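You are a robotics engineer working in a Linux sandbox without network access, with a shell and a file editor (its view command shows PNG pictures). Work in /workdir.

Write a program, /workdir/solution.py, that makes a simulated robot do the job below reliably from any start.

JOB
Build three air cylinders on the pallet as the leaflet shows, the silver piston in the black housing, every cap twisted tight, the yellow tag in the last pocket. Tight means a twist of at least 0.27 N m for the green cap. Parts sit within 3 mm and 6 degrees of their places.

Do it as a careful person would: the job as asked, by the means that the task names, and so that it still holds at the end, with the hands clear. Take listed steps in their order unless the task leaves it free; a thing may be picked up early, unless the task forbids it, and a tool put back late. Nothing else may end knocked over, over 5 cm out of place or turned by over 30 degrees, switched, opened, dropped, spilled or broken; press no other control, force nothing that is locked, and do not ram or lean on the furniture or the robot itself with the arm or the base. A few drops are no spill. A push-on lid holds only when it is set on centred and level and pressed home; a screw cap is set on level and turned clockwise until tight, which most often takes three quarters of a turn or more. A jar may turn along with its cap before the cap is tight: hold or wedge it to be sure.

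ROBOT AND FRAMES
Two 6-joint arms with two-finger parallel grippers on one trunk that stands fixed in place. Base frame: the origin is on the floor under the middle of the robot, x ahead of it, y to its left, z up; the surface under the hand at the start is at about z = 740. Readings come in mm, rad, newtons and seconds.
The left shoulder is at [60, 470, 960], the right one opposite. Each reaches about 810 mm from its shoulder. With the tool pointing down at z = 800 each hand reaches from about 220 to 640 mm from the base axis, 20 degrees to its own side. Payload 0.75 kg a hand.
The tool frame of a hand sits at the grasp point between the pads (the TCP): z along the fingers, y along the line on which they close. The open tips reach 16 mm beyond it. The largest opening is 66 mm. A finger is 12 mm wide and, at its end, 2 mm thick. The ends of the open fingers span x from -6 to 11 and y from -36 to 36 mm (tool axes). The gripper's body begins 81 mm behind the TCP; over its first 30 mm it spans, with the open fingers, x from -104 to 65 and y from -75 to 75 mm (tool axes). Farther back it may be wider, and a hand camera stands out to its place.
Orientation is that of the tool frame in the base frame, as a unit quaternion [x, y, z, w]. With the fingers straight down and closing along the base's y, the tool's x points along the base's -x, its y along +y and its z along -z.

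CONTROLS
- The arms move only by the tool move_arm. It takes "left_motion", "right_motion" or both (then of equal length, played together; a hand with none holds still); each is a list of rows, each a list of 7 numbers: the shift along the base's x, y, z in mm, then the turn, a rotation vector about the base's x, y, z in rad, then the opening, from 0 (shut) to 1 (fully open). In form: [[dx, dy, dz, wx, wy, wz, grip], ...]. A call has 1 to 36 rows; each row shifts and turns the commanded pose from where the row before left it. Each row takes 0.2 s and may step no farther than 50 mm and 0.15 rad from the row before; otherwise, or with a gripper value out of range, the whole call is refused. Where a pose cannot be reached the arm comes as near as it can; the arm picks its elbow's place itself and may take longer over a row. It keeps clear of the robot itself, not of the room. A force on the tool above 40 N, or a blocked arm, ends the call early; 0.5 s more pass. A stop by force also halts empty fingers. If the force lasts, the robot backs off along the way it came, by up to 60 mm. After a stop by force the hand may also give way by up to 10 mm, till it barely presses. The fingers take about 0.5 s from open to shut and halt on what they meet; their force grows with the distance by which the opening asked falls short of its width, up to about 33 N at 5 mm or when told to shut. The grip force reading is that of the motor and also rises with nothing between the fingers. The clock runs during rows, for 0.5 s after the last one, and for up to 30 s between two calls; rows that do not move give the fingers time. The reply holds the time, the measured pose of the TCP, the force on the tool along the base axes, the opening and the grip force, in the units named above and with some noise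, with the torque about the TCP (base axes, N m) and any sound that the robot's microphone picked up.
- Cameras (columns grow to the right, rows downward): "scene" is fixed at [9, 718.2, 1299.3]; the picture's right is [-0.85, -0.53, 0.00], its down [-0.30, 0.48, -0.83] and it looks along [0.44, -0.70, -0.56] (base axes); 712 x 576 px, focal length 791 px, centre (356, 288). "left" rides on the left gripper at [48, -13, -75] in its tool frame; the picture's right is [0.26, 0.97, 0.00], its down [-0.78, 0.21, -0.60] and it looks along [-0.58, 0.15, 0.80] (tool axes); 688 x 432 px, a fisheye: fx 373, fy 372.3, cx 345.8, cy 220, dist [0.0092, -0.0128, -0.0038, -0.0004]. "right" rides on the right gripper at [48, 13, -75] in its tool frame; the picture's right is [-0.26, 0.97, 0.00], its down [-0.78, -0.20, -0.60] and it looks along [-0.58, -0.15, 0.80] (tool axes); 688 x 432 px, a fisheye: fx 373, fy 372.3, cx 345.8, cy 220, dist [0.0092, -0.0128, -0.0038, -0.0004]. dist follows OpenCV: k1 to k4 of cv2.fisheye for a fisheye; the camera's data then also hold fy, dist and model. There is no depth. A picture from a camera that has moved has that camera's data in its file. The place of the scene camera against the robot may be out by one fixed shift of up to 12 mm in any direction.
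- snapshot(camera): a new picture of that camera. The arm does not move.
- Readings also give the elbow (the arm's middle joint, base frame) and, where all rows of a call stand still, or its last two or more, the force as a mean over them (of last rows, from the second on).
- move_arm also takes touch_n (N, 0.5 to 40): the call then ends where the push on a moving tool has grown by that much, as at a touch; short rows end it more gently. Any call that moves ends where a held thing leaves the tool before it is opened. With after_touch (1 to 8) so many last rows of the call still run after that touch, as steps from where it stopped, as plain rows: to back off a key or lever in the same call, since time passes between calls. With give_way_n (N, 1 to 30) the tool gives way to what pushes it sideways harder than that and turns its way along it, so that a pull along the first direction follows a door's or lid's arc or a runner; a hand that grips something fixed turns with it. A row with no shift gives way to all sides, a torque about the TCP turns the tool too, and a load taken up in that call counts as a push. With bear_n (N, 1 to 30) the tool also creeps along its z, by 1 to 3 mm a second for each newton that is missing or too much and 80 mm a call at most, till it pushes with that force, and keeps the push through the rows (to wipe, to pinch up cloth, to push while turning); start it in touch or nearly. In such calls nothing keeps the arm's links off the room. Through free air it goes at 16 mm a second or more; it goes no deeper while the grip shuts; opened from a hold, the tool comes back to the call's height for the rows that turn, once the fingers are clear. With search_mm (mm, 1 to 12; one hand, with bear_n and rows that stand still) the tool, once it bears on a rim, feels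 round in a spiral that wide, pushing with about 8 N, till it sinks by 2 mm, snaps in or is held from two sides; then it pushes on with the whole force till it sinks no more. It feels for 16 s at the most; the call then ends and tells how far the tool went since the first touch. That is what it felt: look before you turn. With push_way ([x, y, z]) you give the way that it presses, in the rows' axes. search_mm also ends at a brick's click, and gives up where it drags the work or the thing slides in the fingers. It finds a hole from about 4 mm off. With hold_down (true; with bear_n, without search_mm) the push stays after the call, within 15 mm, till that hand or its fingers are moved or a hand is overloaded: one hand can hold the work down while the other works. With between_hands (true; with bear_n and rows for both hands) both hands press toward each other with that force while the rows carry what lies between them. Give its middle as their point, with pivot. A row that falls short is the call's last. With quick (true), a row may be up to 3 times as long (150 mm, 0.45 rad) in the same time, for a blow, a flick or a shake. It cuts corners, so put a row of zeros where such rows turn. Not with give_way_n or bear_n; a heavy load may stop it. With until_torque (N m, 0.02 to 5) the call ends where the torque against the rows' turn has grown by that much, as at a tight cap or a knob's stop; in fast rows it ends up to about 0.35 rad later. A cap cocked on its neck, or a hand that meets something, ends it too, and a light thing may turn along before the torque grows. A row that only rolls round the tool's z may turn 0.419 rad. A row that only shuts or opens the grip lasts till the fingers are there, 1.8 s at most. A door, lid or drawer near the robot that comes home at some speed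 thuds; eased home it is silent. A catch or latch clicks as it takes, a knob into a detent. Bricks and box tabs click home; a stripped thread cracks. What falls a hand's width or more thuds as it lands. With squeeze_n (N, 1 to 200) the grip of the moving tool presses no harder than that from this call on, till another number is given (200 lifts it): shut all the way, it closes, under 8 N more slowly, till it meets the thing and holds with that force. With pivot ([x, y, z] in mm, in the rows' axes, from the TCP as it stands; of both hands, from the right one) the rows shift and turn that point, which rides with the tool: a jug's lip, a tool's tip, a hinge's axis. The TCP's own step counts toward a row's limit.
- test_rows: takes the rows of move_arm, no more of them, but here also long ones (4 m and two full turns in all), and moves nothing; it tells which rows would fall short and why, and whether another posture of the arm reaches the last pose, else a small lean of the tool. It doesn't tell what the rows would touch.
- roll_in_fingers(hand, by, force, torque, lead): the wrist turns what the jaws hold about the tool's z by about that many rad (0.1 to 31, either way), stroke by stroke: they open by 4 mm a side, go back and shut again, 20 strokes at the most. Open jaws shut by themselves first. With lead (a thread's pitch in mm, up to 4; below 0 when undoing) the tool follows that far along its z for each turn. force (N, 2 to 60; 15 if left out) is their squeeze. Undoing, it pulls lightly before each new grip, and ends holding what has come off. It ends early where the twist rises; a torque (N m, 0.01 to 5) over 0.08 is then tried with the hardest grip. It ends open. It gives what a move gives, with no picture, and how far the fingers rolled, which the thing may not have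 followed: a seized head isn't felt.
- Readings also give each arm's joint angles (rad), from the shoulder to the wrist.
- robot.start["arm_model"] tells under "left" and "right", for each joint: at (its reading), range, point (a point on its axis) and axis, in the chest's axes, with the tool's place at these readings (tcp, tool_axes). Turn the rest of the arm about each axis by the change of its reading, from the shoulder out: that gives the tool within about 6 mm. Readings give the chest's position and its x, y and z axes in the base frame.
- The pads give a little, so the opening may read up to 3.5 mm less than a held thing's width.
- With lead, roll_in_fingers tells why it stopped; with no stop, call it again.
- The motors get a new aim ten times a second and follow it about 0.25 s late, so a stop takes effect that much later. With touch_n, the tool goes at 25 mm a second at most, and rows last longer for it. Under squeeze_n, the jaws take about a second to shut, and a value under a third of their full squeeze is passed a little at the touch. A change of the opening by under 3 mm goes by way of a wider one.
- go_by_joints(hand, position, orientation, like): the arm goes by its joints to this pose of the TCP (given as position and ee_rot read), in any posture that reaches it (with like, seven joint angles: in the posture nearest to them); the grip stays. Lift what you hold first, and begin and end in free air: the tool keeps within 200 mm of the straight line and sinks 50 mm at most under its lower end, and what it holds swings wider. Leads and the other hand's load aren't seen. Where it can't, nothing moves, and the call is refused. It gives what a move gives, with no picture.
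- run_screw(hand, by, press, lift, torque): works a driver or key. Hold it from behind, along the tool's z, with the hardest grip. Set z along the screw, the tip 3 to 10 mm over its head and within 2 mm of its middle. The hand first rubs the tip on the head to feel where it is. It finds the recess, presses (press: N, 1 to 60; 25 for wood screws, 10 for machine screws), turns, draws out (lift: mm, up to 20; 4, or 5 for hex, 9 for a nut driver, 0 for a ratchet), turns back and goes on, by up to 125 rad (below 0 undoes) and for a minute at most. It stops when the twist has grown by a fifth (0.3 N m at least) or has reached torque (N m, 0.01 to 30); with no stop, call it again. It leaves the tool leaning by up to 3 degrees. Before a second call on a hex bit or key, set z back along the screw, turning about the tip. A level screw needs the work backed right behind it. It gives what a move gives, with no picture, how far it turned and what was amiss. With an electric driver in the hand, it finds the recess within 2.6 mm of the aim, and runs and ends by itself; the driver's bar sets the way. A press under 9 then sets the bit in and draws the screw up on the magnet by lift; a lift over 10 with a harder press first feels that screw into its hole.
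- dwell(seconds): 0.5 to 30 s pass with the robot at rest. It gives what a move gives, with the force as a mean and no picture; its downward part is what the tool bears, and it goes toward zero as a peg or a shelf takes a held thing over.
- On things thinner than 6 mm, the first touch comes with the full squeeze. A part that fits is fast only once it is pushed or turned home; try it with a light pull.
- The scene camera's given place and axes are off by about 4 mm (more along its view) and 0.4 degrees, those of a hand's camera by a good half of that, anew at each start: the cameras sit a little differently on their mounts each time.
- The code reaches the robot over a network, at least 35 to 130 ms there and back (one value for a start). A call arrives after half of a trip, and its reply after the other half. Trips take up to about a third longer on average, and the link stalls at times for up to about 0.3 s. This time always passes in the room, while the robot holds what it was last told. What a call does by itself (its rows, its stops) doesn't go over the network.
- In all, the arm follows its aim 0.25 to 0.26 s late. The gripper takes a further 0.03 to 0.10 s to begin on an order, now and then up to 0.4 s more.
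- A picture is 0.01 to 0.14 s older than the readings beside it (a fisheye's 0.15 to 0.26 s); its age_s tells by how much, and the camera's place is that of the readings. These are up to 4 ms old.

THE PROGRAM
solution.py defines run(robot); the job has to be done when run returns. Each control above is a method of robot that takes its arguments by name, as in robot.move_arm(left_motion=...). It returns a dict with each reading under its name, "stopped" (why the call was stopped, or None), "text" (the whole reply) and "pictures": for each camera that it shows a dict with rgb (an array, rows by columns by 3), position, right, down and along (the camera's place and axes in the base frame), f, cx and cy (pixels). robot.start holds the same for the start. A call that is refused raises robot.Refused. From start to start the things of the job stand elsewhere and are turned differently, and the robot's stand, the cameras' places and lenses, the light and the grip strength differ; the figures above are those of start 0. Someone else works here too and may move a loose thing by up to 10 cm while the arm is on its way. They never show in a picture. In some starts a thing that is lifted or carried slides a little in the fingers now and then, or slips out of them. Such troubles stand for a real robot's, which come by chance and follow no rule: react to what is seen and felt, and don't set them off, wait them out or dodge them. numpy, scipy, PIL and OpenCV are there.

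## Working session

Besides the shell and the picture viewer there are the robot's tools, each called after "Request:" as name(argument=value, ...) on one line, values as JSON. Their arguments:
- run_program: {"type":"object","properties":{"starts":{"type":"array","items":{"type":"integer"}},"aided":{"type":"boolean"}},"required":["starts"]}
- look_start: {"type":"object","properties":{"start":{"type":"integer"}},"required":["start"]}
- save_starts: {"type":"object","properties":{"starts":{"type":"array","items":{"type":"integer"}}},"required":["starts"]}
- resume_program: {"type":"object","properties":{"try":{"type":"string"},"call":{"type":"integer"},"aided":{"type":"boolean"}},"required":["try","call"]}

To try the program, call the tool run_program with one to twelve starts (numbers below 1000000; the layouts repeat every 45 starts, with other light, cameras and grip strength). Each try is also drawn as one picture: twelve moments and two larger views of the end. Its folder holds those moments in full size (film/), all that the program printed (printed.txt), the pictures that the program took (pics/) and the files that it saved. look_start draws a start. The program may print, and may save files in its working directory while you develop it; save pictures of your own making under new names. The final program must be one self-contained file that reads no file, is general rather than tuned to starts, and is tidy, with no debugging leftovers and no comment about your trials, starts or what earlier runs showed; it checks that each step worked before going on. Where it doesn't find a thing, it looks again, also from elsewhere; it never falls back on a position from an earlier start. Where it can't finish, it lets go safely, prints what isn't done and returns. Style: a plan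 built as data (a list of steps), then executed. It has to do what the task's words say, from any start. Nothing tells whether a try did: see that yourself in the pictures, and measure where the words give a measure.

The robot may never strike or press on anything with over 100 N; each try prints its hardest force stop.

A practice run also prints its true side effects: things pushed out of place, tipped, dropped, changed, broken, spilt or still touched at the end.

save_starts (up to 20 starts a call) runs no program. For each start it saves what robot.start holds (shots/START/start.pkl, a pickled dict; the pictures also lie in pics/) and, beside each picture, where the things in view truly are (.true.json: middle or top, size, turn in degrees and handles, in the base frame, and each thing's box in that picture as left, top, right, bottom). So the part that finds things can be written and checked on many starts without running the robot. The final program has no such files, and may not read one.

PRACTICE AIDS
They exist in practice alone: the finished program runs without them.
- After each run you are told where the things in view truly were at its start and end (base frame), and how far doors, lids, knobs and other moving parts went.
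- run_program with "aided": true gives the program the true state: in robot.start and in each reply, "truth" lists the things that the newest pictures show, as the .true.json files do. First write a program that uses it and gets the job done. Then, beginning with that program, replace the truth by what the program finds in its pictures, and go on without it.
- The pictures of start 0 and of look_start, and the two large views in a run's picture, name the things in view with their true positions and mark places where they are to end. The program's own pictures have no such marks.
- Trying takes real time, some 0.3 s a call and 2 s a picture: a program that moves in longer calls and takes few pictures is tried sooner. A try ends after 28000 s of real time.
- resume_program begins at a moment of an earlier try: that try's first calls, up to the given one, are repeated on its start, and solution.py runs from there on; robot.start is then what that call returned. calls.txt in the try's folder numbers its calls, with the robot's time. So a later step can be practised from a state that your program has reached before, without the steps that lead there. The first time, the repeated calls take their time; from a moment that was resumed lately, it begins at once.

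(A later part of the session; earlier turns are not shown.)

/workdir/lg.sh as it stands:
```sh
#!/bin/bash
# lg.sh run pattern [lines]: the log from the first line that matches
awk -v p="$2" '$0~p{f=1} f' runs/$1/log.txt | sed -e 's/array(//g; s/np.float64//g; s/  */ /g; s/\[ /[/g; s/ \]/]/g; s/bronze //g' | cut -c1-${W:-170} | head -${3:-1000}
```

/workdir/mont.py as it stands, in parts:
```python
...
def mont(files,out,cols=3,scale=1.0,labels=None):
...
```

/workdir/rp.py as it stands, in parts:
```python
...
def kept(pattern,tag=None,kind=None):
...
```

```bash
cd /workdir && W=190 ./lg.sh 035_start2 "===== fit the green" 260
```

```text
===== fit the green cap (back left pocket) call 327 sim 534 real 927
327 plan green cap 0.2 left [-15. 0. 60. 0.] None
 sight green cap 0.75 ([396.74, 151.35, 765.]), [0. , -1.62, 0.]), 0) green cap [395, 157, 765] y-91.0 t0
 refine 74 76 [0.39 0.29 -1.07 0.01 0.02 -0.] [397.13 151.64 763.93]
 marks 48 1.93
 refine 76 76 [0.02 0.24 0.09 -0. 0.02 0.] [397.15 151.88 764.01]
 marks 48 2.04
335 pick error [0.13 1. 0.76] opening 50.3
336 shut 37.9 [3.3 -0.01 21.47]
 pocket None 131 150 [-1.43 -0.68 -0.61] [425.63 14.93 341.38]
 held green cap 54 54 [-0.14 0.44 -0.34 -1.05 1.47 -0.01] [3.16 0.43 21.12]
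 marks 79 1.93
 lined True [-0.4 0.24 0.]
 sunk [-0.84 -0.24 -1.33] [-6.3 7.4 5.]
344 pushed green cap depth 4.2 [0.73 -2.28 -1.56] [-1.6 0.9 9.6] tips 2.8 lean 1
345 searched [1.5 -1.65 -3.35] [-8.4 9.2 8.3] None
 red housing [379, 69, 783] y-118.0 t0 | black piston [379, 69, 784] y-47.0 t0 | spring [378, 69, 786] y34.0 t0 | green cap [379, 70, 797] y-60.0 t4
VARIANT {'lock': 0, 'press': 4, 'torque': 0.6}
352 check green cap (49, 49) 76 76 [-0.77 0.25 0.14 -0.42 0.72 0.] 1.00 red housing [378, 70, 783] y-121.0 t0 | black piston [378, 70, 784] y-50.0 t0 | spring [377, 72, 786] y33.0 t0 | green
===== tighten the cylinder (back left pocket) call 352 sim 586 real 1024
352 plan cylinder 0.2 left [15. 0. 15. 0.] None
 sight cylinder 0.75 ([379.34, 66.26, 785.4]), [-0.81, 0.81, 0.]), 0) red housing [378, 70, 783] y-121.0 t0 | black piston [378, 70, 784] y-50.0 t0 | spring [377, 72, 786] y33.0 t0 | green c
 refine 76 76 [0.15 -0.46 0.04 -0.02 0.02 -0.] [379.5 65.8 785.44]
 refine 76 76 [-0.14 0.01 0.09 -0.03 0.03 0.] [379.36 65.82 785.53]
359 pick error [-0.14 -0.57 -0.42] opening 54.1
360 shut 38.7 [3.26 0.05 34.87]
 held cylinder 49 50 [0.09 0.12 -0.24 0.14 0.15 0.] [3.35 0.17 34.63]
366 side 68 74 [-1.54 1.78 5.2 -0.26 -0.11 0.]
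368 side 62 74 [0.17 -0.09 0.78 0.27 -0.04 0.]
369 side error [0.74 -0.79 0.25]
370 side error [1.06 -0.59 0.14]
376 cylinder 76 76 [-0.3 0.03 0.77 -0.16 -0.01 -0.] red housing [340, 56, 916] y-147.0 t1 | black piston [339, 56, 917] y-76.0 t1 | spring [339, 57, 919] y7.0 t1 | green cap [340, 56, 929] y
383 cylinder 76 76 [0.05 -0.22 0.64 -0.14 0.04 -0.] red housing [340, 56, 917] y-147.0 t1 | black piston [339, 56, 918] y-76.0 t1 | spring [339, 57, 920] y7.0 t1 | green cap [339, 56, 930] y
383 regrip error [0.63 -0.52 -0.23]
 THETA 3 dz 13 tilt 1 1 housing yaw -147.0
387 tw h -3.7 lag -0.008 pinch 0.05 Fz 0.9 helper -0.07 w 38.7 
388 tw h -7.6 lag -0.010 pinch 0.05 Fz 0.6 helper 0.03 w 38.7 
389 tw h -11.5 lag -0.012 pinch 0.07 Fz 1.5 helper 0.00 w 38.7 
390 tw h -15.6 lag -0.012 pinch 0.05 Fz -0.1 helper 0.00 w 38.7 
 THETA 19 dz 13 tilt 1 1 housing yaw -147.0
392 tw h -19.7 lag -0.010 pinch 0.06 Fz 0.2 helper -0.01 w 38.7 
393 tw h -23.9 lag -0.007 pinch 0.01 Fz 2.0 helper 0.07 w 38.7 
394 tw h -27.5 lag -0.013 pinch 0.08 Fz 0.3 helper 0.04 w 38.7 
395 tw h -31.7 lag -0.011 pinch 0.04 Fz 0.4 helper 0.02 w 38.7 
 THETA 35 dz 13 tilt 1 1 housing yaw -147.0
397 tw h -35.5 lag -0.014 pinch 0.09 Fz 0.3 helper -0.02 w 38.7 
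398 tw h -39.1 lag -0.021 pinch 0.13 Fz 1.9 helper -0.05 w 38.7 
399 tw h -43.1 lag -0.022 pinch 0.15 Fz 0.6 helper -0.03 w 38.7 
400 tw h -46.8 lag -0.026 pinch 0.17 Fz -0.6 helper -0.13 w 38.7 
 THETA 50 dz 13 tilt 1 1 housing yaw -147.0
402 tw h -50.5 lag -0.032 pinch 0.27 Fz -0.6 helper -0.05 w 38.7 
403 tw h -54.3 lag -0.034 pinch 0.28 Fz 0.1 helper -0.12 w 38.7 
404 tw h -58.2 lag -0.035 pinch 0.28 Fz 1.0 helper -0.19 w 38.7 
405 tw h -60.4 lag -0.064 pinch 0.58 Fz 0.8 helper -0.36 w 38.7 
 THETA 63 dz 13 tilt 1 1 housing yaw -148.0
407 tw h -64.9 lag -0.056 pinch 0.52 Fz -0.8 helper -0.36 w 38.8 
408 tw h -69.4 lag -0.046 pinch 0.45 Fz 4.4 helper -0.27 w 38.7 
409 tw h -73.7 lag -0.041 pinch 0.35 Fz 0.3 helper -0.26 w 38.4 
410 tw h -77.3 lag -0.047 pinch 0.41 Fz 0.5 helper -0.27 w 38.6 
 THETA 63 dz 13 tilt 1 1 housing yaw -148.0
412 tw h -80.1 lag -0.066 pinch 0.60 Fz 0.6 helper -0.36 w 38.6 
 THETA 63 dz 12 tilt 1 1 housing yaw -148.0
418 cylinder 74 76 [-0.44 -1.87 0.35 -0.08 0.05 -0.] red housing [341, 55, 918] y-148.0 t1 | black piston [341, 55, 919] y-77.0 t1 | spring [340, 57, 921] y6.0 t1 | green cap [341, 55, 931] 
421 cylinder 74 76 [-0.19 0.07 0.32 -0.23 -0.09 0.] red housing [341, 55, 918] y-148.0 t1 | black piston [341, 55, 919] y-77.0 t1 | spring [340, 57, 921] y6.0 t1 | green cap [341, 55, 931] y
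421 regrip error [1.1 0.32 -0.73]
 pocket (52, 55) 42 47 [-0.04 -0.07 0.17] [424.76 13.43 341.77]
 held cylinder 53 53 [0.12 0.18 -0.19 -0.04 -0.31 -0.] [4.44 0.03 35.63]
 lined True [-0.27 0.28 0.]
 sunk [-0.56 0.76 -3.57] [-4.5 5.4 3.6]
431 pushed cylinder depth 4.0 [0.59 -0.84 -3.73] [-7.9 10.7 4.6] tips -5.8 lean -1
437 check cylinder (51, 51) 76 76 [-0.13 -1.01 0.01 -0.07 0.38 -0.] 1.00 red housing [378, 70, 783] y-122.0 t0 | black piston [378, 69, 784] y-51.0 t0 | spring [377, 70, 786] y32.0 t0 | gree
===== fit the green cap (back right pocket) call 437 sim 681 real 1239
437 plan green cap 1.7 left [15. 20. -30. 20.] None
 sight green cap 0.73 ([469.61, 149.77, 765.]), [0.81, 0. , 0.]), 0) green cap [467, 155, 765] y-91.0 t0
 refine 72 76 [0.03 -0.4 -0.16 -0. 0.01 -0.] [469.64 149.37 764.84]
 marks 48 1.79
 refine 69 76 [-0.05 0.01 0.29 -0.04 0.01 0.] [469.59 149.38 765.13]
 marks 48 1.81
443 pick error [0.48 0.27 -0.75] opening 50.8
444 shut 38.0 [8.54 -0. 19.6]
 pocket None 87 162 [-0.4 0.1 -0.21] [424.99 13.56 341.46]
 held green cap 53 54 [-1.03 0.23 0.11 -0.53 0.07 0.19] [7.51 0.23 19.7]
 marks 71 1.45
 lined False [-0.39 1.07 0.]
 sunk [-0.13 0.75 0.41] [-3.1 3.5 5.5]
457 pushed green cap depth 2.5 [0.6 -0.42 -0.96] [-11. 10. 6.3] tips 1.5 lean 20
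463 check green cap (47, 64) 70 76 [-0.05 -1. -0.08 0.18 0.21 0.] 1.00 black housing [492, 34, 783] y-10.0 t0 | silver piston [493, 35, 784] y17.0 t0 | spring [491, 34, 786] y-95.0 t0 | gree
===== tighten the cylinder (back right pocket) call 463 sim 719 real 1306
463 plan cylinder 1.5 left [-75. 20. -60. 20.] None
 sight cylinder 0.72 ([492.67, 26.49, 785.4]), [0. , -1.62, 0.]), 0) black housing [492, 34, 783] y-10.0 t0 | silver piston [493, 35, 784] y17.0 t0 | spring [491, 34, 786] y-95.0 t0 | green 
 refine 72 76 [-0.02 0.48 0.22 0.03 0.01 0.] [492.65 26.96 785.62]
 refine 74 76 [0.43 0.09 0.1 0.03 0. -0.] [493.08 27.05 785.72]
471 pick error [0.17 1.16 -2.68] opening 51.1
475 pick error [0.57 -0.68 1.]
476 shut 39.0 [13.9 0.11 35.14]
 held cylinder 48 51 [-0.31 0.35 -0.38 -0.15 0.01 0.06] [13.58 0.45 34.76]
482 side 67 74 [-2.18 2.14 2.55 -0.97 0.11 0.]
484 side 66 74 [-0.29 0.57 0.52 -0.48 -0. -0.]
485 side error [-0.35 -0.06 -0.5]
486 side error [-0.07 0.12 -0.41]
492 cylinder 73 76 [-0.22 0.4 0.77 -0.13 0.21 -0.] black housing [340, 54, 918] y-21.0 t1 | silver piston [341, 55, 919] y7.0 t1 | spring [340, 54, 921] y-106.0 t1 | green cap [340, 54, 931]
497 cylinder 75 76 [-0.06 -0.03 0.31 -0.21 -0.13 0.] black housing [340, 54, 918] y-21.0 t1 | silver piston [341, 55, 919] y7.0 t1 | spring [340, 54, 921] y-106.0 t1 | green cap [340, 54, 93
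497 regrip error [0.31 0.47 0.04]
 THETA 0 dz 13 tilt 1 1 housing yaw -21.0
501 tw h -3.7 lag -0.005 pinch 0.02 Fz 4.3 helper 0.02 w 38.3 
502 tw h -7.5 lag -0.010 pinch 0.00 Fz 5.0 helper 0.03 w 38.3 
503 tw h -11.5 lag -0.012 pinch 0.02 Fz 5.3 helper -0.05 w 38.3 
504 tw h -15.7 lag -0.007 pinch 0.04 Fz 0.4 helper -0.07 w 38.3 
 THETA 15 dz 13 tilt 1 1 housing yaw -21.0
506 tw h -19.6 lag -0.010 pinch 0.08 Fz 0.6 helper -0.02 w 38.3 
507 tw h -23.6 lag -0.009 pinch 0.04 Fz 4.8 helper 0.05 w 38.3 
508 tw h -27.7 lag -0.008 pinch 0.00 Fz 5.1 helper 0.04 w 38.3 
509 tw h -31.7 lag -0.009 pinch 0.07 Fz 0.6 helper -0.01 w 38.3 
 THETA 31 dz 13 tilt 1 1 housing yaw -21.0
511 tw h -35.3 lag -0.017 pinch 0.08 Fz 1.6 helper -0.02 w 38.3 
512 tw h -39.4 lag -0.014 pinch 0.10 Fz 4.7 helper -0.01 w 38.3 
513 tw h -43.0 lag -0.023 pinch 0.20 Fz -0.4 helper -0.03 w 38.3 
514 tw h -46.9 lag -0.023 pinch 0.22 Fz 3.5 helper -0.13 w 38.3 
 THETA 46 dz 12 tilt 1 1 housing yaw -21.0
516 tw h -50.6 lag -0.029 pinch 0.24 Fz -0.3 helper -0.17 w 38.3 
517 tw h -54.2 lag -0.036 pinch 0.26 Fz 0.0 helper -0.17 w 38.3 
518 tw h -58.1 lag -0.038 pinch 0.32 Fz 0.0 helper -0.16 w 38.3 
519 tw h -60.6 lag -0.064 pinch 0.53 Fz 0.5 helper -0.32 w 38.3 
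 THETA 60 dz 13 tilt 1 1 housing yaw -21.0
521 tw h -65.3 lag -0.054 pinch 0.48 Fz -0.1 helper -0.28 w 38.3 
522 tw h -70.3 lag -0.035 pinch 0.32 Fz 0.3 helper -0.21 w 38.0 
523 tw h -73.1 lag -0.056 pinch 0.49 Fz 2.4 helper -0.34 w 38.5 
524 tw h -76.2 lag -0.073 pinch 0.69 Fz 1.6 helper -0.45 w 38.5 
 THETA 60 dz 13 tilt 1 1 housing yaw -21.0
 THETA 60 dz 13 tilt 1 1 housing yaw -21.0
531 cylinder 74 76 [-1.5 2.58 0.23 0.12 0.15 -0.] black housing [339, 55, 918] y-21.0 t1 | silver piston [340, 56, 919] y7.0 t1 | spring [339, 55, 921] y-106.0 t1 | green cap [339, 56, 931] 
534 cylinder 69 73 [-0.03 -0.28 0.35 0.1 -0.02 0.] black housing [339, 55, 919] y-21.0 t1 | silver piston [340, 56, 920] y7.0 t1 | spring [339, 55, 922] y-106.0 t1 | green cap [339, 56, 931]
534 regrip error [-0.86 -0.04 -0.88]
 pocket (40, 56) 37 37 [-0.08 -0.03 0.09] [425. 13.03 341.57]
 held cylinder 49 49 [-0.07 0.22 -0.03 -0. 0.05 -0.] [12.09 0.55 34.41]
 lined True [-0.08 -0.3 0.]
 sunk [-0.16 -0.17 -2.5] [-3.1 2.1 2.9]
546 pushed cylinder depth 4.0 [1.51 -2.05 -3.4] [-1.6 -0.1 5.2] tips -6.5 lean 20
552 check cylinder None 76 76 [0.93 -1.69 0.46 0.36 0.35 0.] 1.00 black housing [493, 32, 783] y6.0 t0 | silver piston [493, 33, 784] y33.0 t0 | spring [493, 32, 786] y-79.0 t0 | green cap [
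===== fit the green cap (front right pocket) call 552 sim 824 real 1528
552 plan green cap 3.3 left [45. 30. -60. 30.] None
 sight green cap 0.72 ([324.89, 153.75, 765.]), [0. , -0.81, 0.]), 0) green cap [323, 159, 765] y-91.0 t0
 refine 73 76 [0.85 0.79 -1.23 -0.05 -0.01 0.] [325.73 154.54 763.77]
 marks 48 1.53
554 plan green cap 3.2 left [15. 30. -30. 30.] None
 sight green cap 0.72 ([324.92, 153.73, 765.]), [-0.81, -0.81, 1.23]), 0) green cap [323, 159, 765] y-91.0 t0
 refine 74 76 [0.87 0.41 -0.94 -0.02 0.01 -0.] [325.8 154.14 764.06]
 marks 48 1.50
 refine 68 76 [-0.11 -0.46 0.31 -0.07 -0.01 0.] [325.69 153.68 764.36]
 marks 48 1.38
560 pick error [-0.28 -1.01 -0.09] opening 52.0
561 shut 38.4 [8.62 0.03 20.37]
 pocket None 120 145 [-0.61 -1.68 0.75] [425. 13.03 341.57]
 held green cap 49 54 [-0.42 0.15 -0.54 1.58 0.11 -0.91] [8.2 0.18 19.83]
 marks 11 1.19
 lined True [-0.28 -0.2 0.]
 sunk [-0.57 0.24 -0.37] [-5.2 8.6 4.6]
572 pushed green cap depth 2.6 [0.43 -1.12 -0.83] [-3.1 3.3 4.1] tips 1.8 lean 30
573 searched [2.37 -3.66 -1.05] [5.5 -9.2 8.3] None
 black piston [471, -36, 785] y-57.0 t2 | spring [470, -37, 787] y10.0 t2 | silver housing [471, -36, 784] y48.0 t2 | green cap [471, -38, 799] y-129.0 t2
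580 check green cap None 4 76 [0.3 0.29 -0.05 -0.31 0.17 -0.] 1.00 black piston [471, -36, 784] y-57.0 t0 | spring [470, -37, 786] y10.0 t0 | silver housing [471, -35, 783] y48.0 t0 | green 
582 check green cap None 4 62 [0.22 0.22 0.36 0.16 -0.47 0.] 1.00 black piston [471, -36, 784] y-57.0 t0 | spring [470, -37, 786] y10.0 t0 | silver housing [471, -35, 783] y48.0 t0 | green c
582 SETBACK the green cap does not sit in its place
582 plan green cap 1.3 right [30. 10. 45. 10.] None
 sight green cap 0.71 ([468.65, -42.26, 800.]), [-1.62, -3.25, 0.]), 0) black piston [471, -36, 784] y-57.0 t0 | spring [470, -37, 786] y10.0 t0 | silver housing [471, -35, 783] y48.0 t0 | g
 refine 50 76 [1.15 0.19 -1.33 -0.02 0.01 -0.] [469.8 -42.06 798.67]
 marks 9 1.91
 refine 49 76 [-0.37 0.51 0.52 -0.03 0. 0.] [469.43 -41.55 799.18]
 marks 9 1.92
589 pick error [0.4 0.08 -0.92] opening 48.9
590 shut 38.4 [7.06 -0.02 19.47]
 pocket None 102 127 [0.06 -1.25 -0.35] [425. 13.03 341.57]
 held green cap 52 54 [-1.24 -0.47 0.65 3.3 2.18 -0.59] [5.82 -0.49 20.12]
 marks 9 1.79
 lined True [-0.15 -0.3 0.]
 sunk [0.29 0.32 -0.22] [1.4 2.5 5.8]
601 pushed green cap depth 2.9 [0.9 0.92 -0.97] [-1.3 -1.1 8.8] tips 1.9 lean 13
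602 searched [0.41 -1.05 -0.66] [11.2 11.7 7.1] None
 black piston [472, -36, 786] y-55.0 t6 | spring [471, -37, 788] y11.0 t6 | silver housing [472, -35, 785] y50.0 t6 | green cap [472, -36, 800] y-129.0 t0
 pocket None 25 78 [-0.21 -0.58 -0.2] [425. 13.03 341.57]
 held green cap 53 55 [-0. -0.04 0.28 0.27 1.11 0.01] [5.82 -0.54 20.4]
 marks 10 1.63
 lined True [0.16 -0.36 -0.]
 sunk [0.35 -0.15 -0.61] [-1.9 -2.6 7.3]
610 pushed green cap depth 3.1 [2.64 2.07 -0.7] [4.9 5.3 12.2] tips 2.3 lean 14
611 searched [1.49 -0.97 -0.73] [-3.7 -4.4 6.1] None
 black piston [467, -42, 784] y-59.0 t0 | spring [467, -40, 787] y9.0 t0 | silver housing [467, -42, 784] y45.0 t0 | green cap [472, -36, 800] y-130.0 t2
 pocket None 25 90 [-0.51 0.25 -0.33] [425. 13.03 341.57]
 held green cap 52 55 [0.03 -0.04 -0.17 0.27 -0.35 -0.08] [5.85 -0.58 20.23]
 marks 11 1.79
 lined True [-0.24 -0.08 0.]
 sunk [0.13 0.72 -0.52] [-2.5 -2.6 9.5]
618 pushed green cap depth 2.9 [1.06 1.68 -0.67] [2.9 3.4 11.7] tips 2.2 lean 13
619 searched [-0.72 -0.93 -0.35] [0.5 0.4 7.7] None
 black piston [466, -42, 784] y-63.0 t0 | spring [467, -40, 786] y5.0 t0 | silver housing [466, -42, 783] y41.0 t0 | green cap [470, -35, 800] y-130.0 t0
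 pocket None 22 80 [0.2 0.43 -0.41] [425. 13.03 341.57]
 held green cap 52 55 [-0.03 -0.01 0.05 -0.06 0.21 0.03] [5.82 -0.59 20.29]
 marks 11 1.72
 lined False [-0.9 -0.23 -0.]
 sunk [0.09 0.84 -0.44] [1.1 0.1 10.3]
632 pushed green cap depth 3.0 [1.94 2.29 -0.3] [-3.4 -3.4 11.2] tips 2.6 lean 13
633 searched [0.2 -0.75 -0.52] [-0.8 0.6 7.8] None
 black piston [469, -42, 784] y-63.0 t0 | spring [469, -41, 786] y5.0 t0 | silver housing [469, -43, 783] y41.0 t0 | green cap [472, -35, 800] y-129.0 t2
 pocket None 21 94 [0.56 -0.17 0.51] [425. 13.03 341.57]
 held green cap 53 55 [-0.01 -0.01 -0.08 -0.01 -0.14 -0.01] [5.81 -0.59 20.2]
 marks 10 1.77
 lined True [0.29 -0.18 -0.]
 sunk [0.8 -0.43 -1.2] [-9.7 -9.7 8.7]
640 pushed green cap depth 2.9 [1.85 1.53 -1.25] [-2.5 -3.8 12.5] tips 1.6 lean 13
641 searched [-0.09 -1.47 -1.33] [-6.7 -7. 7.2] None
 black piston [471, -43, 784] y-64.0 t0 | spring [471, -41, 786] y4.0 t0 | silver housing [471, -43, 783] y40.0 t0 | green cap [472, -36, 800] y-131.0 t2
648 check green cap None 72 76 [0.79 -2.43 3.51 -0.33 0.09 0.] 1.00 black piston [471, -44, 784] y-63.0 t0 | spring [470, -44, 786] y9.0 t0 | silver housing [471, -43, 783] y36.0 t0 | green 
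===== tighten the cylinder (front right pocket) call 648 sim 1051 real 2049
648 plan cylinder 0.9 right [30. 10. 45. 10.] None
 sight cylinder 0.70 ([473.53, -40.63, 785.4]), [3.25, -1.62, 0.]), 0) black piston [471, -44, 784] y-63.0 t0 | spring [470, -44, 786] y9.0 t0 | silver housing [471, -43, 783] y36.0 t0 | gre
 refine 66 76 [-2.26 -0.66 3.18 -0.02 -0.01 -0.] [471.26 -41.29 788.58]
 refine 68 76 [-0.37 -0.2 0.52 -0.02 0.03 -0.] [470.89 -41.49 789.1]
654 pick error [1.77 -0.71 3.31] opening 49.9
656 pick error [-0.31 0.11 0.32]
657 shut 39.1 [9.12 -0.05 35.53]
 held cylinder 25 50 [-1.39 0.3 -1.26 -0.26 0.56 0.05] [7.73 0.25 34.28]
663 side 25 38 [0.25 -7.11 -0.37 0.15 -0.89 0.]
665 side 28 38 [-0.42 -0.36 0.74 0.23 -0.6 0.]
666 side error [0.01 0.09 -0.06]
667 side error [0.16 -0.12 -0.01]
673 cylinder 46 76 [0.98 -0.75 0.65 0.16 -0.01 -0.] black piston [343, -48, 912] y-9.0 t3 | spring [341, -48, 914] y65.0 t3 | silver housing [343, -49, 912] y92.0 t3 | green cap [344, -45, 9
678 cylinder 43 76 [-0.2 -0.31 0.34 0.26 -0.07 -0.] black piston [343, -49, 913] y-9.0 t3 | spring [341, -48, 915] y65.0 t3 | silver housing [343, -49, 912] y92.0 t3 | green cap [343, -45, 9
678 regrip error [0.57 0.51 -0.02]
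679 SETBACK the right hand does not hold the cylinder
loose
loose
loose
loose
loose
loose
loose
834 SETBACK the cylinder does not come within reach
loose
loose
loose
loose
loose
loose
966 SETBACK the cylinder does not come within reach
loose
loose
loose
loose
loose
loose
1098 SETBACK the cylinder does not come within reach
GAVE UP call 1099 sim 1713 real 3162
```

```bash
cd /workdir && W=170 ./lg.sh 035_start11 "===== fit the green" 100; echo ======================; W=170 ./lg.sh 035_start9 "===== fit the green" 100
```

```text
===== fit the green cap (back left pocket) call 278 sim 448 real 770
278 plan green cap 0.6 left [-15. 10. -75. 10.] None
 sight green cap 0.73 ([470.32, 187.93, 765.]), [0.81, 0. , 0.]), 0) green cap [473, 187, 765] y-86.0 t0
 refine 73 76 [0.53 -0.33 -1.11 0. 0.04 -0.] [470.86 187.6 763.89]
 marks 54 1.75
 refine 67 76 [0.01 0.17 -0.33 0. 0.05 -0.] [470.86 187.77 763.56]
 marks 55 1.78
285 pick error [-0.38 -0.84 -0.92] opening 50.1
286 shut 38.4 [5.42 0.02 19.5]
 pocket None 134 148 [0.54 -0.79 -0.76] [428.29 11.78 270.]
 held green cap 52 54 [-0.51 0.01 -0.09 1.26 -0.08 -0.22] [4.91 0.03 19.41]
 marks 61 1.58
 lined True [-0.3 0.34 0.]
 sunk [-0.21 0.39 -0.66] [-7.2 7.3 6.9]
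294 pushed green cap depth 2.1 [2.91 -3.16 -0.71] [1.2 -2.6 8.3] tips 1.4 lean 10
VARIANT {'lock': 1, 'press': 0, 'torque': 0.6}
295 locked [3.79 -5.25 -0.55] [4.3 -4.1 2.2] [0.14 0.02 0.05]
301 check green cap None 3 76 [0.46 0.11 0.47 0.05 -0.01 -0.] 1.00 red housing [468, 67, 783] y-176.0 t0 | black piston [468, 67, 784] y26.0 t0 | spring [467, 67, 786] y-
303 check green cap None 2 65 [0.01 0.05 -0.15 -0.03 0.03 -0.] 1.00 red housing [468, 67, 783] y-176.0 t0 | black piston [468, 67, 784] y26.0 t0 | spring [467, 67, 786] y
303 SETBACK the green cap does not sit in its place
303 plan green cap 0.3 left [-45. 10. -105. 10.] None
 sight green cap 0.56 ([465.78, 67.94, 800.]), [2.44, -3.25, 0.]), 0) red housing [468, 67, 783] y-176.0 t0 | black piston [468, 67, 784] y26.0 t0 | spring [467, 67, 786]
 refine 47 76 [0.47 -0.59 -0.62 -0.03 -0.01 -0.] [466.24 67.35 799.38]
 marks 20 1.58
 refine 38 76 [0.42 -0.06 -0.63 -0.02 -0.02 -0.] [466.66 67.28 798.76]
 marks 20 1.46
309 pick error [-0.52 0.27 -0.82] opening 48.9
310 shut 38.1 [3.91 -0.01 19.89]
 pocket None 18 161 [-1.39 -0.27 -0.] [428.29 11.78 270.]
 held green cap 47 54 [0.62 -0.32 -0.56 2.02 -2.01 -0.36] [4.54 -0.33 19.33]
 marks 61 1.65
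 lined True [0.2 -0.04 0.]
 sunk [-0.64 0.62 0.04] [-3.4 3.5 5.3]
317 pushed green cap depth 2.2 [0.22 -0.53 0.23] [-7.9 8.8 3.9] tips 2.4 lean 8
318 searched [2.3 -2.06 -1.82] [-8.3 8.5 8.5] None
 red housing [466, 68, 784] y-174.0 t1 | black piston [466, 68, 785] y29.0 t1 | spring [465, 68, 787] y-11.0 t1 | green cap [466, 68, 799] y-78.0 t2
320 locked [5.48 -4.6 -1.44] [-2.5 1.1 9.4] [-0.13 0.03 0.08]
326 check green cap None 4 76 [-0.1 0.37 -0.3 -0.09 0.12 -0.] 1.00 red housing [470, 66, 783] y154.0 t0 | black piston [470, 66, 784] y-1.0 t0 | spring [468, 66, 786] y-4
328 check green cap None 2 65 [0.31 -0.3 0.5 0.05 0. -0.] 1.00 red housing [470, 66, 783] y154.0 t0 | black piston [470, 66, 784] y-1.0 t0 | spring [468, 66, 786] y-40.0 
328 SETBACK the green cap does not sit in its place
328 plan green cap 0.3 left [-45. 10. -105. 10.] None
 sight green cap 0.33 ([468.21, 67.12, 800.]), [4.88, -4.06, 0.]), 0) red housing [470, 66, 783] y154.0 t0 | black piston [470, 66, 784] y-1.0 t0 | spring [468, 66, 786] 
loose 
 green cap [327.63 177.39 765.] tilt 0 0.89 
 green cap [400.25 182.75 765.] tilt 0 0.87
352 plan green cap 0.4 left [-0. -10. 180. -10.] None
 sight green cap 0.74 ([326.82, 176.58, 765.]), [-0.81, -0.81, 0.]), 0) green cap [329, 176, 765] y-86.0 t0
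 refine 72 72 [-0.4 -0.42 -0.35 0. -0. 0.] [326.42 176.16 764.65]
 marks 54 1.87
 refine 73 76 [0.65 0.18 -0.46 -0.02 0.03 -0.] [327.07 176.34 764.2]
 marks 54 2.01
359 pick error [-0.02 -0.6 0.44] opening 50.9
360 shut 38.7 [3.85 -0.03 21.23]
 pocket (39, 39) 17 139 [-0.98 -0.95 0.03] [432.05 10.02 269.15]
 held green cap 40 56 [-0.35 -0.08 -0.02 1.88 0.68 0.] [3.5 -0.11 21.21]
 marks 63 1.34
 lined True [-0.09 0.42 0.]
 sunk [0.93 -0.68 1.7] [-8.2 8.5 6.9]
368 pushed green cap depth 4.2 [2.25 -2.14 1.16] [5.8 -5.8 12.3] tips 5.7 lean 1
369 searched [0.73 -0.82 0.95] [11.9 -11.3 7.6] None
 red housing [472, 64, 783] y156.0 t0 | black piston [472, 63, 784] y1.0 t0 | spring [471, 63, 786] y-38.0 t0 | green cap [470, 66, 804] y162.0 t0 | green cap [472, 64, 7
 pocket None 15 148 [-0.2 -2.01 0.18] [432.05 10.02 269.15]
 held green cap 38 55 [-0.41 -0.19 0.07 0.75 0.29 -0.] [3.09 -0.29 21.28]
 marks 63 1.33
 lined True [-0.32 -0.18 -0.]
 sunk [0.05 -1. 0.81] [-3.5 3.5 7.]
380 pushed green cap depth 4.2 [1.61 -2.24 0.48] [5.9 -5.9 13.2] tips 5.1 lean 1
381 searched [-0.23 -1.44 0.66] [12.6 -11.3 7.8] None
 red housing [476, 61, 783] y155.0 t1 | spring [476, 59, 786] y-39.0 t1 | green cap [470, 65, 804] y162.0 t1 | green cap [476, 61, 796] y-118.0 t1
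 pocket None 11 156 [-0.29 0.6 0.56] [432.05 10.02 269.15]
384 SETBACK the back left pocket is not to be seen
 held green cap 52 54 [0.45 0.04 -1.03 0.71 -0.33 -0.01] [3.55 -0.25 20.25]
 marks 56 1.90
388 set down [-1.33 -0.31 -1.8] tilt 4 [-5.9 14.2 6.9]
393 plan green cap 0.5 left [-0. 10. -0. 10.] None
 sight green cap 0.73 ([292.38, 3. , 744.]), [-1.62, 0. , 0.]), 0) green cap [295, 2, 744] y-83.0 t0
 refine 75 76 [1.5 -0.26 -2.52 0. 0.05 -0.] [293.88 2.74 741.48]
 marks 57 1.74
 refine 57 76 [-0.4 0.06 0.7 -0. 0.02 0.] [293.49 2.81 742.19]
 marks 57 1.84
399 pick error [0.73 -1.1 1.13] opening 51.7
400 shut 38.5 [6.42 0.02 21.72]
 pocket None 14 153 [-0.58 -1.27 -0.99] [432.05 10.02 269.15]
403 SETBACK the back left pocket is not to be seen
 held green cap 57 57 [0.52 0.16 -0.36 0.27 0.06 -0.05] [6.94 0.18 21.35]
 marks 87 1.98
407 set down [1.29 -1.01 -1.53] tilt 0 [-3.1 8.2 7.]
GAVE UP call 413 sim 693 real 1283
======================
===== fit the green cap (back left pocket) call 344 sim 553 real 944
344 plan green cap 1.7 left [-15. 20. -60. 20.] None
 sight green cap 0.72 ([576.13, 177.63, 765.]), [-1.62, 0. , 0.]), 0) green cap [575, 182, 765] y-90.0 t0
 refine 70 76 [0.19 0.3 -0.94 0. 0.05 0.] [576.32 177.92 764.06]
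 marks 49 1.70
347 plan green cap 2.0 left [-45. 20. -15. 20.] None
 sight green cap 0.74 ([575.51, 178.74, 765.]), [-0.81, 0.81, 0.94]), 0) green cap [575, 182, 765] y-90.0 t0
 refine 72 76 [0.94 -0.65 -1.59 0.02 0.04 0.] [576.45 178.09 763.41]
 marks 50 1.72
 refine 71 76 [0.24 -0.16 1.19 -0.01 -0. 0.] [576.69 177.93 764.6]
 marks 50 1.62
355 pick error [0.61 -1.02 2.91] opening 50.1
360 pick error [0.27 -0.86 1.09]
361 shut 38.9 [8.6 -0.04 21.35]
 pocket None 138 152 [-0.64 -0.08 -0.63] [502.33 22.18 265.82]
 held green cap 53 56 [0.1 0.23 -0.21 -0.26 0.13 0.1] [8.7 0.19 21.14]
 marks 81 1.43
 lined True [-0.12 -0.31 0.]
 sunk [0.08 -0.66 -0.61] [1.9 -1.5 5.6]
368 pushed green cap depth 4.2 [2.08 -1.98 -0.81] [-1. 0.8 9.2] tips 3.4 lean 21
369 searched [-0.32 0.88 -3.22] [7.9 -6.8 8.9] None
 red housing [540, 83, 783] y1.0 t0 | black piston [541, 83, 784] y-78.0 t0 | spring [540, 84, 786] y8.0 t0 | green cap [540, 83, 796] y-59.0 t1
VARIANT {'lock': 1, 'press': 3, 'torque': 1.1}
371 locked [0.64 -0.09 -3.28] [-4.1 3.7 13.8] [-0.19 0.05 0.14]
377 check green cap (34, 52) 75 76 [-0.64 -0.49 0.51 -0.11 -0.02 -0.] 1.00 red housing [539, 83, 783] y-25.0 t0 | black piston [539, 83, 784] y-104.0 t0 | spring [538, 83
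===== tighten the cylinder (back left pocket) call 377 sim 618 real 1059
377 plan cylinder 1.2 left [-60. 20. -45. 20.] None
 sight cylinder 0.73 ([540.31, 77.93, 785.4]), [-0.81, -0.81, 0.]), 0) red housing [539, 83, 783] y-25.0 t0 | black piston [539, 83, 784] y-104.0 t0 | spring [538, 83, 78
 refine 73 76 [0.03 0.41 0.45 -0.01 0. -0.] [540.34 78.34 785.85]
 refine 76 76 [0.06 0.06 0.03 0. -0.01 -0.] [540.39 78.4 785.87]
384 pick error [-0.51 0.05 -2.24] opening 50.6
385 shut 38.9 [11.78 -0.1 32.42]
 held cylinder 47 48 [-0.3 0.26 -0.5 -0.1 -0.14 0.03] [11.48 0.15 31.92]
391 side 68 74 [-2.56 3.8 2.43 -0.9 0.27 -0.]
393 side 68 74 [0.15 -0.2 0.2 -0.2 -0.03 -0.]
394 side error [-0.15 -1.06 -0.37]
395 side error [0.36 -0.96 -0.16]
401 cylinder 75 76 [-0.63 0.56 -0.44 -0.2 0.05 -0.] red housing [341, 55, 917] y-51.0 t1 | black piston [341, 54, 918] y-130.0 t1 | spring [340, 55, 920] y-44.0 t1 | gree
404 cylinder 75 76 [-0.09 0.05 -0. -0.15 0.04 -0.] red housing [341, 55, 917] y-51.0 t1 | black piston [341, 54, 918] y-130.0 t1 | spring [340, 55, 920] y-44.0 t1 | green
404 regrip error [0.1 -1.05 -0.61]
408 cylinder 75 76 [0.08 0.17 0.43 -0.11 -0.05 -0.] red housing [341, 55, 917] y-51.0 t1 | black piston [341, 54, 918] y-130.0 t1 | spring [340, 55, 920] y-44.0 t1 | gree
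408 regrip error [-0.48 -0.16 -0.36]
 THETA 13 dz 13 tilt 1 2 housing yaw -51.0
412 tw h -0.3 lag -0.006 pinch -0.01 Fz 0.8 helper -0.18 w 38.5 
413 tw h -4.4 lag -0.005 pinch 0.01 Fz 2.5 helper -0.16 w 38.5 
414 tw h -8.6 lag -0.002 pinch 0.01 Fz 1.0 helper -0.18 w 38.5 
415 tw h -12.2 lag -0.010 pinch 0.07 Fz 2.4 helper -0.19 w 38.5 
 THETA 30 dz 13 tilt 1 2 housing yaw -50.0
417 tw h -16.1 lag -0.011 pinch 0.03 Fz 0.8 helper -0.16 w 38.5 
418 tw h -19.9 lag -0.013 pinch 0.06 Fz 0.0 helper -0.17 w 38.5 
419 tw h -24.0 lag -0.011 pinch 0.05 Fz 1.6 helper -0.15 w 38.5 
420 tw h -28.0 lag -0.013 pinch 0.07 Fz 1.4 helper -0.15 w 38.5 
 THETA 45 dz 13 tilt 2 2 housing yaw -50.0
422 tw h -32.0 lag -0.014 pinch 0.10 Fz 0.0 helper -0.10 w 38.5 
423 tw h -35.9 lag -0.015 pinch 0.07 Fz -0.1 helper -0.06 w 38.5 
424 tw h -39.9 lag -0.014 pinch 0.08 Fz -0.1 helper -0.10 w 38.5 
425 tw h -44.3 lag -0.007 pinch 0.08 Fz 1.0 helper -0.09 w 38.5 
 THETA 62 dz 13 tilt 1 1 housing yaw -50.0
427 tw h -47.8 lag -0.018 pinch 0.18 Fz 0.0 helper -0.12 w 38.5 
428 tw h -51.7 lag -0.018 pinch 0.13 Fz 0.9 helper -0.14 w 38.5 
429 tw h -55.6 lag -0.020 pinch 0.20 Fz -0.5 helper -0.23 w 38.5 
430 tw h -59.1 lag -0.027 pinch 0.27 Fz 4.4 helper -0.15 w 38.5 
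 THETA 76 dz 13 tilt 1 1 housing yaw -50.0
432 tw h -62.7 lag -0.034 pinch 0.27 Fz -0.8 helper -0.20 w 38.5 
433 tw h -66.6 lag -0.038 pinch 0.31 Fz 2.2 helper -0.21 w 38.5 
434 tw h -70.6 lag -0.036 pinch 0.25 Fz -0.2 helper -0.19 w 38.5 
435 tw h -74.3 lag -0.041 pinch 0.34 Fz -0.1 helper -0.28 w 38.5 
 THETA 89 dz 13 tilt 1 1 housing yaw -50.0
437 tw h -77.2 lag -0.059 pinch 0.52 Fz 0.6 helper -0.36 w 38.4 
438 tw h -79.9 lag -0.081 pinch 0.74 Fz 0.6 helper -0.43 w 38.4 
439 tw h -84.7 lag -0.066 pinch 0.60 Fz 2.7 helper -0.47 w 38.5 
440 tw h -88.9 lag -0.063 pinch 0.49 Fz 2.6 helper -0.38 w 38.5 
 THETA 88 dz 12 tilt 1 1 housing yaw -51.0
442 tw h -94.3 lag -0.037 pinch 0.32 Fz 0.1 helper -0.29 w 38.3 
443 tw h -97.6 lag -0.050 pinch 0.47 Fz -0.3 helper -0.38 w 38.2 
444 tw h -100.3 lag -0.072 pinch 0.63 Fz 0.3 helper -0.50 w 38.2 
445 tw h -103.9 lag -0.076 pinch 0.78 Fz 1.5 helper -0.57 w 38.7 
 THETA 88 dz 12 tilt 1 1 housing yaw -51.0
 THETA 88 dz 12 tilt 1 1 housing yaw -51.0
452 cylinder 76 76 [-3.56 -2.55 1.45 -0.15 -0.15 0.] red housing [342, 54, 919] y-51.0 t1 | black piston [342, 53, 920] y-130.0 t1 | spring [341, 54, 922] y-44.0 t1 | gre
455 cylinder 71 76 [0.3 0.01 -0.2 -0.27 -0.09 -0.] red housing [342, 54, 919] y-51.0 t1 | black piston [342, 53, 920] y-130.0 t1 | spring [341, 54, 922] y-44.0 t1 | green
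455 regrip error [0.46 0.24 0.11]
 pocket None 39 39 [-0.93 1. 0.54] [502.18 21.81 266.17]
 held cylinder 50 51 [-0.35 0.42 -0.04 -0.32 -0.18 0.1] [11.82 0.41 35.85]
 lined True [-0.29 -0.11 0.]
 sunk [-0.85 0.8 -0.71] [-10.5 10.2 5.1]
469 pushed cylinder depth 4.0 [1.53 -1.01 -4.29] [-9.8 8.2 4.7] tips -6.0 lean 18
475 check cylinder None 76 76 [0.11 -0.08 0.14 0.22 0.28 0.] 1.00 red housing [540, 83, 783] y-9.0 t0 | black piston [540, 82, 784] y-88.0 t0 | spring [539, 83, 786] y-3.
===== fit the green cap (back right pocket) call 475 sim 726 real 1317
475 plan green cap 6.2 left [-150. 40. -60. 40.] None
 sight green cap 0.04 ([431.73, 183.1 , 765.]), [-1.62, 4.06, 0.]), 0) green cap [431, 183, 765] y-90.0 t0
loose 
 green cap [505.55 178.78 765.] tilt 0 0.89 
 green cap [433.04 179.37 765.] tilt 0 0.54
499 plan green cap 6.2 left [-150. 40. -60. 40.] None
 sight green cap 0.04 ([428.97, 183.43, 765.]), [-4.06, 4.06, 0.]), 0) green cap [431, 183, 765] y-90.0 t0
loose 
 green cap [505.72 178.5 765.] tilt 0 0.86 
 green cap [433.11 178.5 765.] tilt 0 0.31
523 plan green cap 6.2 left [-150. 40. -60. 40.] None
```

```bash
cd /workdir && W=200 ./lg.sh 035_start6 "===== fit the red" 12; echo ...; W=200 ./lg.sh 035_start6 "===== fit the silver piston" 60; echo; grep -n "fit the spring (back right" -A32 runs/035_start9/log.txt | sed -e 's/array(//g; s/  */ /g' | cut -c1-170; cat rp.py mont.py
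```

```text
===== fit the red housing (back left pocket) call 31 sim 48 real 198
31 plan red housing 0.9 right [30. 10. 45. 10.] None
 sight red housing 0.74 ([304.62, 66.57, 752.5]), [-0.81, 0. , 0.]), 0) red housing [302, 65, 752] y179.0 t0
 refine 171 194 [0.56 -0.16 -0.83 -0.01 -0.02 -0.] [305.17 66.42 751.67]
 refine 0 194 [0. 0. 0. 0. 0. 0.] [305.17 66.42 751.67]
35 SETBACK the red housing is no longer under the hand
35 plan red housing 0.7 right [30. 10. 45. 10.] None
 sight red housing 0.00 ([292.17, 53.42, 752.5]), [-13. , -13. , 0.83]), 0) 
loose 
 red housing [252.84 -10.75 752.5] tilt 0 0.84
58 plan red housing 1.3 right [-0. -10. 180. -10.] None
 sight red housing 0.74 ([253.65, -10.75, 752.5]), [0.81, 0. , 0.]), 0) red housing [251, -13, 752] y-173.0 t0
...
===== fit the silver piston (back right pocket) call 157 sim 280 real 536
157 plan silver piston 3.3 right [-90. 10. 60. 10.] None
 sight silver piston 0.27 ([395.72, -208.06, 745.74]), [8.12, -4.06, -4.76]), 102) silver piston [386, -205, 750] y31.0 t0
 refine 23 84 [-0.29 0.16 -0. -0. -0. 4.15] [395.77 -207.24 745.74]
loose 
 silver piston [409.38 62.85 745.74] tilt 102 0.36
180 plan silver piston 159.0 left [135. -30. 30. 50.] [375. 84. 740.]
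 sight silver piston 0.35 ([402.88, 50.66, 745.74]), [-6.5 , -12.19, 0.]), 102) 
 refine 27 87 [-0.28 -0.71 0. -0. -0. 2.4] [402.3 49.64 745.74]
loose 
 silver piston [491.93 51.93 780.74] tilt 102 0.37
204 plan silver piston 32.7 left [-45. 10. 30. 10.] [312. -15. 740.]
 sight silver piston 0.45 ([485.43, 55.99, 780.74]), [-6.5 , 4.06, 0.]), 102) 
 refine 31 86 [-0.59 0.34 -0. -0.02 0.01 5.04] [485.51 55.71 780.74]
 refine 33 83 [0.19 -0.54 -0. -0. 0. 0.44] [485.76 55.12 780.74]
211 pick error [-0.01 0.1 -0.03] opening 30.8
212 shut 0.0 [3.97 10.26 9.01]
217 SETBACK the fingers did not close on the silver piston
217 plan silver piston 48.0 left [50.51 -30. 90. -30.] [312. -15. 740.]
 sight silver piston 0.37 ([479.26, 50.24, 780.74]), [-6.5 , -4.88, 0.]), 102) 
 refine 30 86 [0.64 -0.2 0. -0. -0. -2.89] [479.63 49.6 780.74]
loose 
 silver piston [515.54 31.5 780.74] tilt 102 0.27
241 plan silver piston 28.7 right [45. 40. -60. -40.] [348. -60. 740.]
 sight silver piston 0.17 ([508.22, 21.75, 780.74]), [-7.31, -9.75, 0.]), 102) 
loose 
 silver piston [338. 301.33 745.74] tilt 102 0.26
265 plan silver piston 22.3 left [75. 40. 60. -40.] [375. 84. 740.]
 sight silver piston 0.25 ([351. , 310.27, 745.74]), [13. , 8.94, 0.]), 102) 
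 refine 26 85 [-0.11 -0.32 -0. -0. -0. -1.] [350.76 309.82 745.74]
loose 
 silver piston [443.43 93.38 780.74] tilt 102 0.32
289 plan silver piston 21.9 left [-75. 50. 60. -40.] [312. -15. 740.]
 sight silver piston 0.23 ([445.86, 95.82, 780.74]), [2.44, 2.44, 0.]), 102) 
 refine 15 40 [0.4 -0.13 -0.01 -0. -0. -1.62] [446.01 95.54 780.73]
291 plan silver piston 21.6 left [-61.63 0. -60. 0.] [312. -15. 740.]
 sight silver piston 0.28 ([449.26, 89.04, 780.74]), [3.25, -6.5 , 0.01]), 102) 
 refine 30 84 [0.41 -0.26 0. 0. -0. -1.8] [449.4 88.95 780.74]
293 plan silver piston 33.3 left [-121.8 30. -90. 30.] [312. -15. 740.]
 sight silver piston 0.24 ([448.58, 97.07, 780.74]), [-0.81, 8.12, 0.]), 102) 
 refine 31 84 [0.25 -0.38 -0. -0. -0. 0.62] [448.91 96.78 780.74]
295 plan silver piston 26.5 left [-44.38 20. -60. 20.] [312. -15. 740.]
 sight silver piston 0.32 ([449.72, 86.21, 780.74]), [0.81, -10.56, 0.]), 102) 
 refine 32 85 [-0.16 0.29 -0.01 -0.01 0.01 6.67] [450.46 85.7 780.74]
297 SETBACK the silver piston looks different from each side
297 plan silver piston 74.8 left [51.7 -20. 90. -20.] [312. -15. 740.]
 sight silver piston 0.30 ([453.71, 75.95, 780.74]), [3.25, -9.75, 0.01]), 102) silver housing [449, 63, 783] y154.0 t0
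 refine 38 86 [0.93 0.76 0. 0.01 0. -1.82] [454.32 76.63 780.74]
299 plan silver piston 133.7 left [103.17 -30. 90. -30.] [312. -15. 740.]
 sight silver piston 0.31 ([465.69, 68.51, 780.74]), [11.38, -8.12, -0.]), 102) silver housing [449, 63, 783] y154.0 t0
 refine 36 86 [-0.34 -0.23 0.01 0.01 -0.02 2.23] [465.47 67.89 780.75]
301 plan silver piston 43.6 left [17.24 -10. 90. -10.] [312. -15. 740.]
 sight silver piston 0.42 ([474.41, 63.83, 780.74]), [8.94, -4.06, -0.]), 102) silver housing [449, 63, 783] y154.0 t0
 refine 27 84 [-1.09 0.08 0. -0. 0. 3.25] [473.74 63.51 780.74]
loose 
 silver piston [199.23 -213.56 745.74] tilt 102 0.25
325 plan silver piston 13.8 right [-0. -30. 120. 50.] [312. -15. 740.]
 sight silver piston 0.41 ([211.42, -222.5 , 745.74]), [12.19, -8.94, 0.]), 102) 
 refine 29 86 [-0.27 0.13 -0. 0.02 0. 1.22] [210.93 -222.37 745.74]
loose 

119:===== fit the spring (back right pocket) call 232 sim 386 real 675
120-232 plan spring 3.0 right [45. 20. 45. 20.] None
121- sight spring 0.59 ([567.63, -99.71, 748.5 ]), [-1.11, -0.95, 0. ]), 0) bronze spring [569, -95, 748] y119.0 t0
122- refine 55 74 [ 0.12 -0.1 -0.03 0.01 -0. -1.13] [567.75 -99.81 748.47]
123- refine 73 97 [-0.21 0.46 -0.05 -0. -0. -3.72] [567.54 -99.35 748.41]
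124-240 pick error [-0.71 -0.89 -2.09] opening 24.8
125-241 shut 13.4 [10.49 -0.04 25.23]
126- pocket (48, 48) 108 174 [-0.52 -0.34 -0.43] [502.47 21.91 265.69]
127- held spring 21 69 [ 0.59 0.67 -0.17 -2.46 0.32 -6.6 ] [11.08 0.63 25.06]
128- lined True [ 0.19 -0.21 0. ]
129- sunk [-0.05 -0.84 -0.63] [-8.5 -8.5 6.5]
130-251 pushed spring depth 8.3 [ 2.59 1.56 -1.03] [-1.8 -1.8 8.1] tips 6.7 lean 21
131- pocket (63, 63) 45 131 [-0.3 -0.17 -0.15] [502.35 22.24 265.67]
132- held spring 20 72 [ 0.85 0.11 -1.63 -3.58 0.58 -9.03] [11.93 0.75 23.43]
133- lined True [-0.37 -0.39 0. ]
134- sunk [ 0.63 -0.02 0.2 ] [-3.6 -3.7 5.1]
135-258 pushed spring depth 7.1 [3.1 1.62 0.12] [-5.7 -5.7 9. ] tips 6.7 lean 21
136- pocket (59, 59) 51 133 [0.8 0.5 0.02] [502.34 22.42 265.67]
137- held spring 24 72 [ 0.14 -0.01 -0.06 -2.9 0.89 -7.55] [12.07 0.74 23.37]
138- lined True [-0.48 -0.24 0. ]
139- sunk [ 0.61 0.32 -0.01] [-12.3 -11.4 5.5]
140-264 pushed spring depth 7.1 [ 3.06 2.12 -0.08] [-3.8 -4. 8.7] tips 6.5 lean 22
141- pocket (57, 57) 45 133 [ 0.82 0.58 -0.12] [502.47 22.24 265.67]
142- held spring 20 72 [-0.04 -0.04 0.16 -2.36 0.28 -5.54] [12.03 0.7 23.53]
143- lined True [-0.28 -0.38 0. ]
144- sunk [0.9 0.04 0.14] [0.3 0.6 5.8]
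145-271 pushed spring depth 7.2 [3.41 1.93 0.34] [-2.5 -2.8 9.8] tips 7.1 lean 22
146- pocket (57, 57) 49 133 [ 0.99 0.65 -0.22] [502.25 22.44 265.68]
147- held spring 22 72 [ -0.35 -0.09 0.63 -5.86 0.33 -12.82] [11.68 0.61 24.16]
148- lined True [-0.3 -0.48 0. ]
149- sunk [-0.11 0.55 -0.43] [-10.1 -10.8 5.3]
150-278 pushed spring depth 7.7 [ 2.49 3.09 -0.41] [0.4 1. 8.3] tips 6.7 lean 23
151-278 SETBACK the spring does not go in
"""rp.py: replays a recorded try offline through the current program; hooks get called on the way"""
import lib, dev, sys, numpy as np
from lib import *
from mont import *
def replay(run,upto=10**6,quiet=True):
    out=[]
    dev.log=(lambda *a: None) if quiet else print
    def start(robot): dev.R=dev.Rec(None,(run,upto),save=False); return dev.R
    dev.start=start
    try: lib.run(None)
    except dev.End: pass
def draw(v,kind,frame,r=45,k=4,im=None,c=None,colour=(0,255,0)):
    c=v.project(kind.middle(frame)).astype(int) if c is None else c
    im=crop(v.rgb[...,::-1].copy(),*c,r,k,1.15,0.75) if im is None else im
    for p in projected_outline(v,kind.outline(carry(inverse(frame),v.eye)),frame)[1]:
        cv2.circle(im,tuple(np.int32(((p-c+r+0.5)*k-0.5)*16)),14,colour,-1,cv2.LINE_AA,4)
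    return im
import pickle,glob
KIND={k.name:k for k in(RED_HOUSING,BLACK_HOUSING,SILVER_HOUSING,BLACK_PISTON,SILVER_PISTON,CAP,SPRING,TAG,CYLINDER)}
def kept(pattern,tag=None,kind=None):
    for f in sorted(glob.glob(f'/workdir/runs/{pattern}/kept.pkl')):
        fh=open(f,'rb')
        while True:
            try: t,n,d,k,truth=pickle.load(fh)
            except EOFError: break
            if (tag and t not in tag) or (kind and k.get('kind') not in kind): continue
            rgb=cv2.imdecode(d['rgb'],1); c=d['camera']
            v=View(dict(rgb=rgb,right=c[:3,0],down=c[:3,1],along=c[:3,2],position=c[:3,3],f=d['focal'][0],fy=d['focal'][1],cx=d['centre'][0],cy=d['centre'][1],dist=d['dist']))
            v.free=np.unpackbits(d['free']).reshape(rgb.shape[:2]).astype(bool); v.tool=d['tool']; v.n=n; v.run=f.split('/')[-2]; v.tag=t; v.truth=truth; v.k=k
            yield v
import sys,cv2,numpy as np
def mont(files,out,cols=3,scale=1.0,labels=None):
    ims=[]
    for i,f in enumerate(files):
        im=cv2.imread(f) if isinstance(f,str) else f.copy()
        if scale!=1: im=cv2.resize(im,None,fx=scale,fy=scale,interpolation=cv2.INTER_AREA if scale<1 else cv2.INTER_CUBIC)
        if labels: cv2.putText(im,str(labels[i]),(5,18),0,0.6,(0,255,255),2)
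        ims.append(im)
    h=max(i.shape[0] for i in ims); w=max(i.shape[1] for i in ims)
    rows=(len(ims)+cols-1)//cols
    M=np.zeros((rows*h,cols*w,3),np.uint8)
    for i,im in enumerate(ims):
        M[i//cols*h:i//cols*h+im.shape[0],i%cols*w:i%cols*w+im.shape[1]]=im
    cv2.imwrite(out,M)
def crop(f,cx,cy,r,k=5,gain=1.0,gamma=1.0):
    im=cv2.imread(f) if isinstance(f,str) else f
    im=cv2.copyMakeBorder(im,r,r,r,r,cv2.BORDER_CONSTANT)[int(cy):int(cy)+2*r,int(cx):int(cx)+2*r]
    im=cv2.resize(im,None,fx=k,fy=k,interpolation=cv2.INTER_CUBIC)
    return np.clip(255*(im/255*gain)**gamma,0,255).astype(np.uint8)
```

```bash
cd /workdir && cat > t.py <<'E'
from rp import *
ims=[]
for v in kept('035_start6',['sight'],['silver piston']):
    ims.append(v.rgb[...,::-1]); print(v.n)
    if len(ims)==2: break
for v in kept('035_start9',['sight'],['green cap']):
    if v.n>475: ims.append(v.rgb[...,::-1]); print(v.n); break
for v in kept('035_start9',['held'],['spring']):
    if v.n>240: ims.append(v.rgb[...,::-1]); print(v.n); break
mont(ims,'v/a.png',2)
E
python t.py
```

```text
159
182
477
244
```

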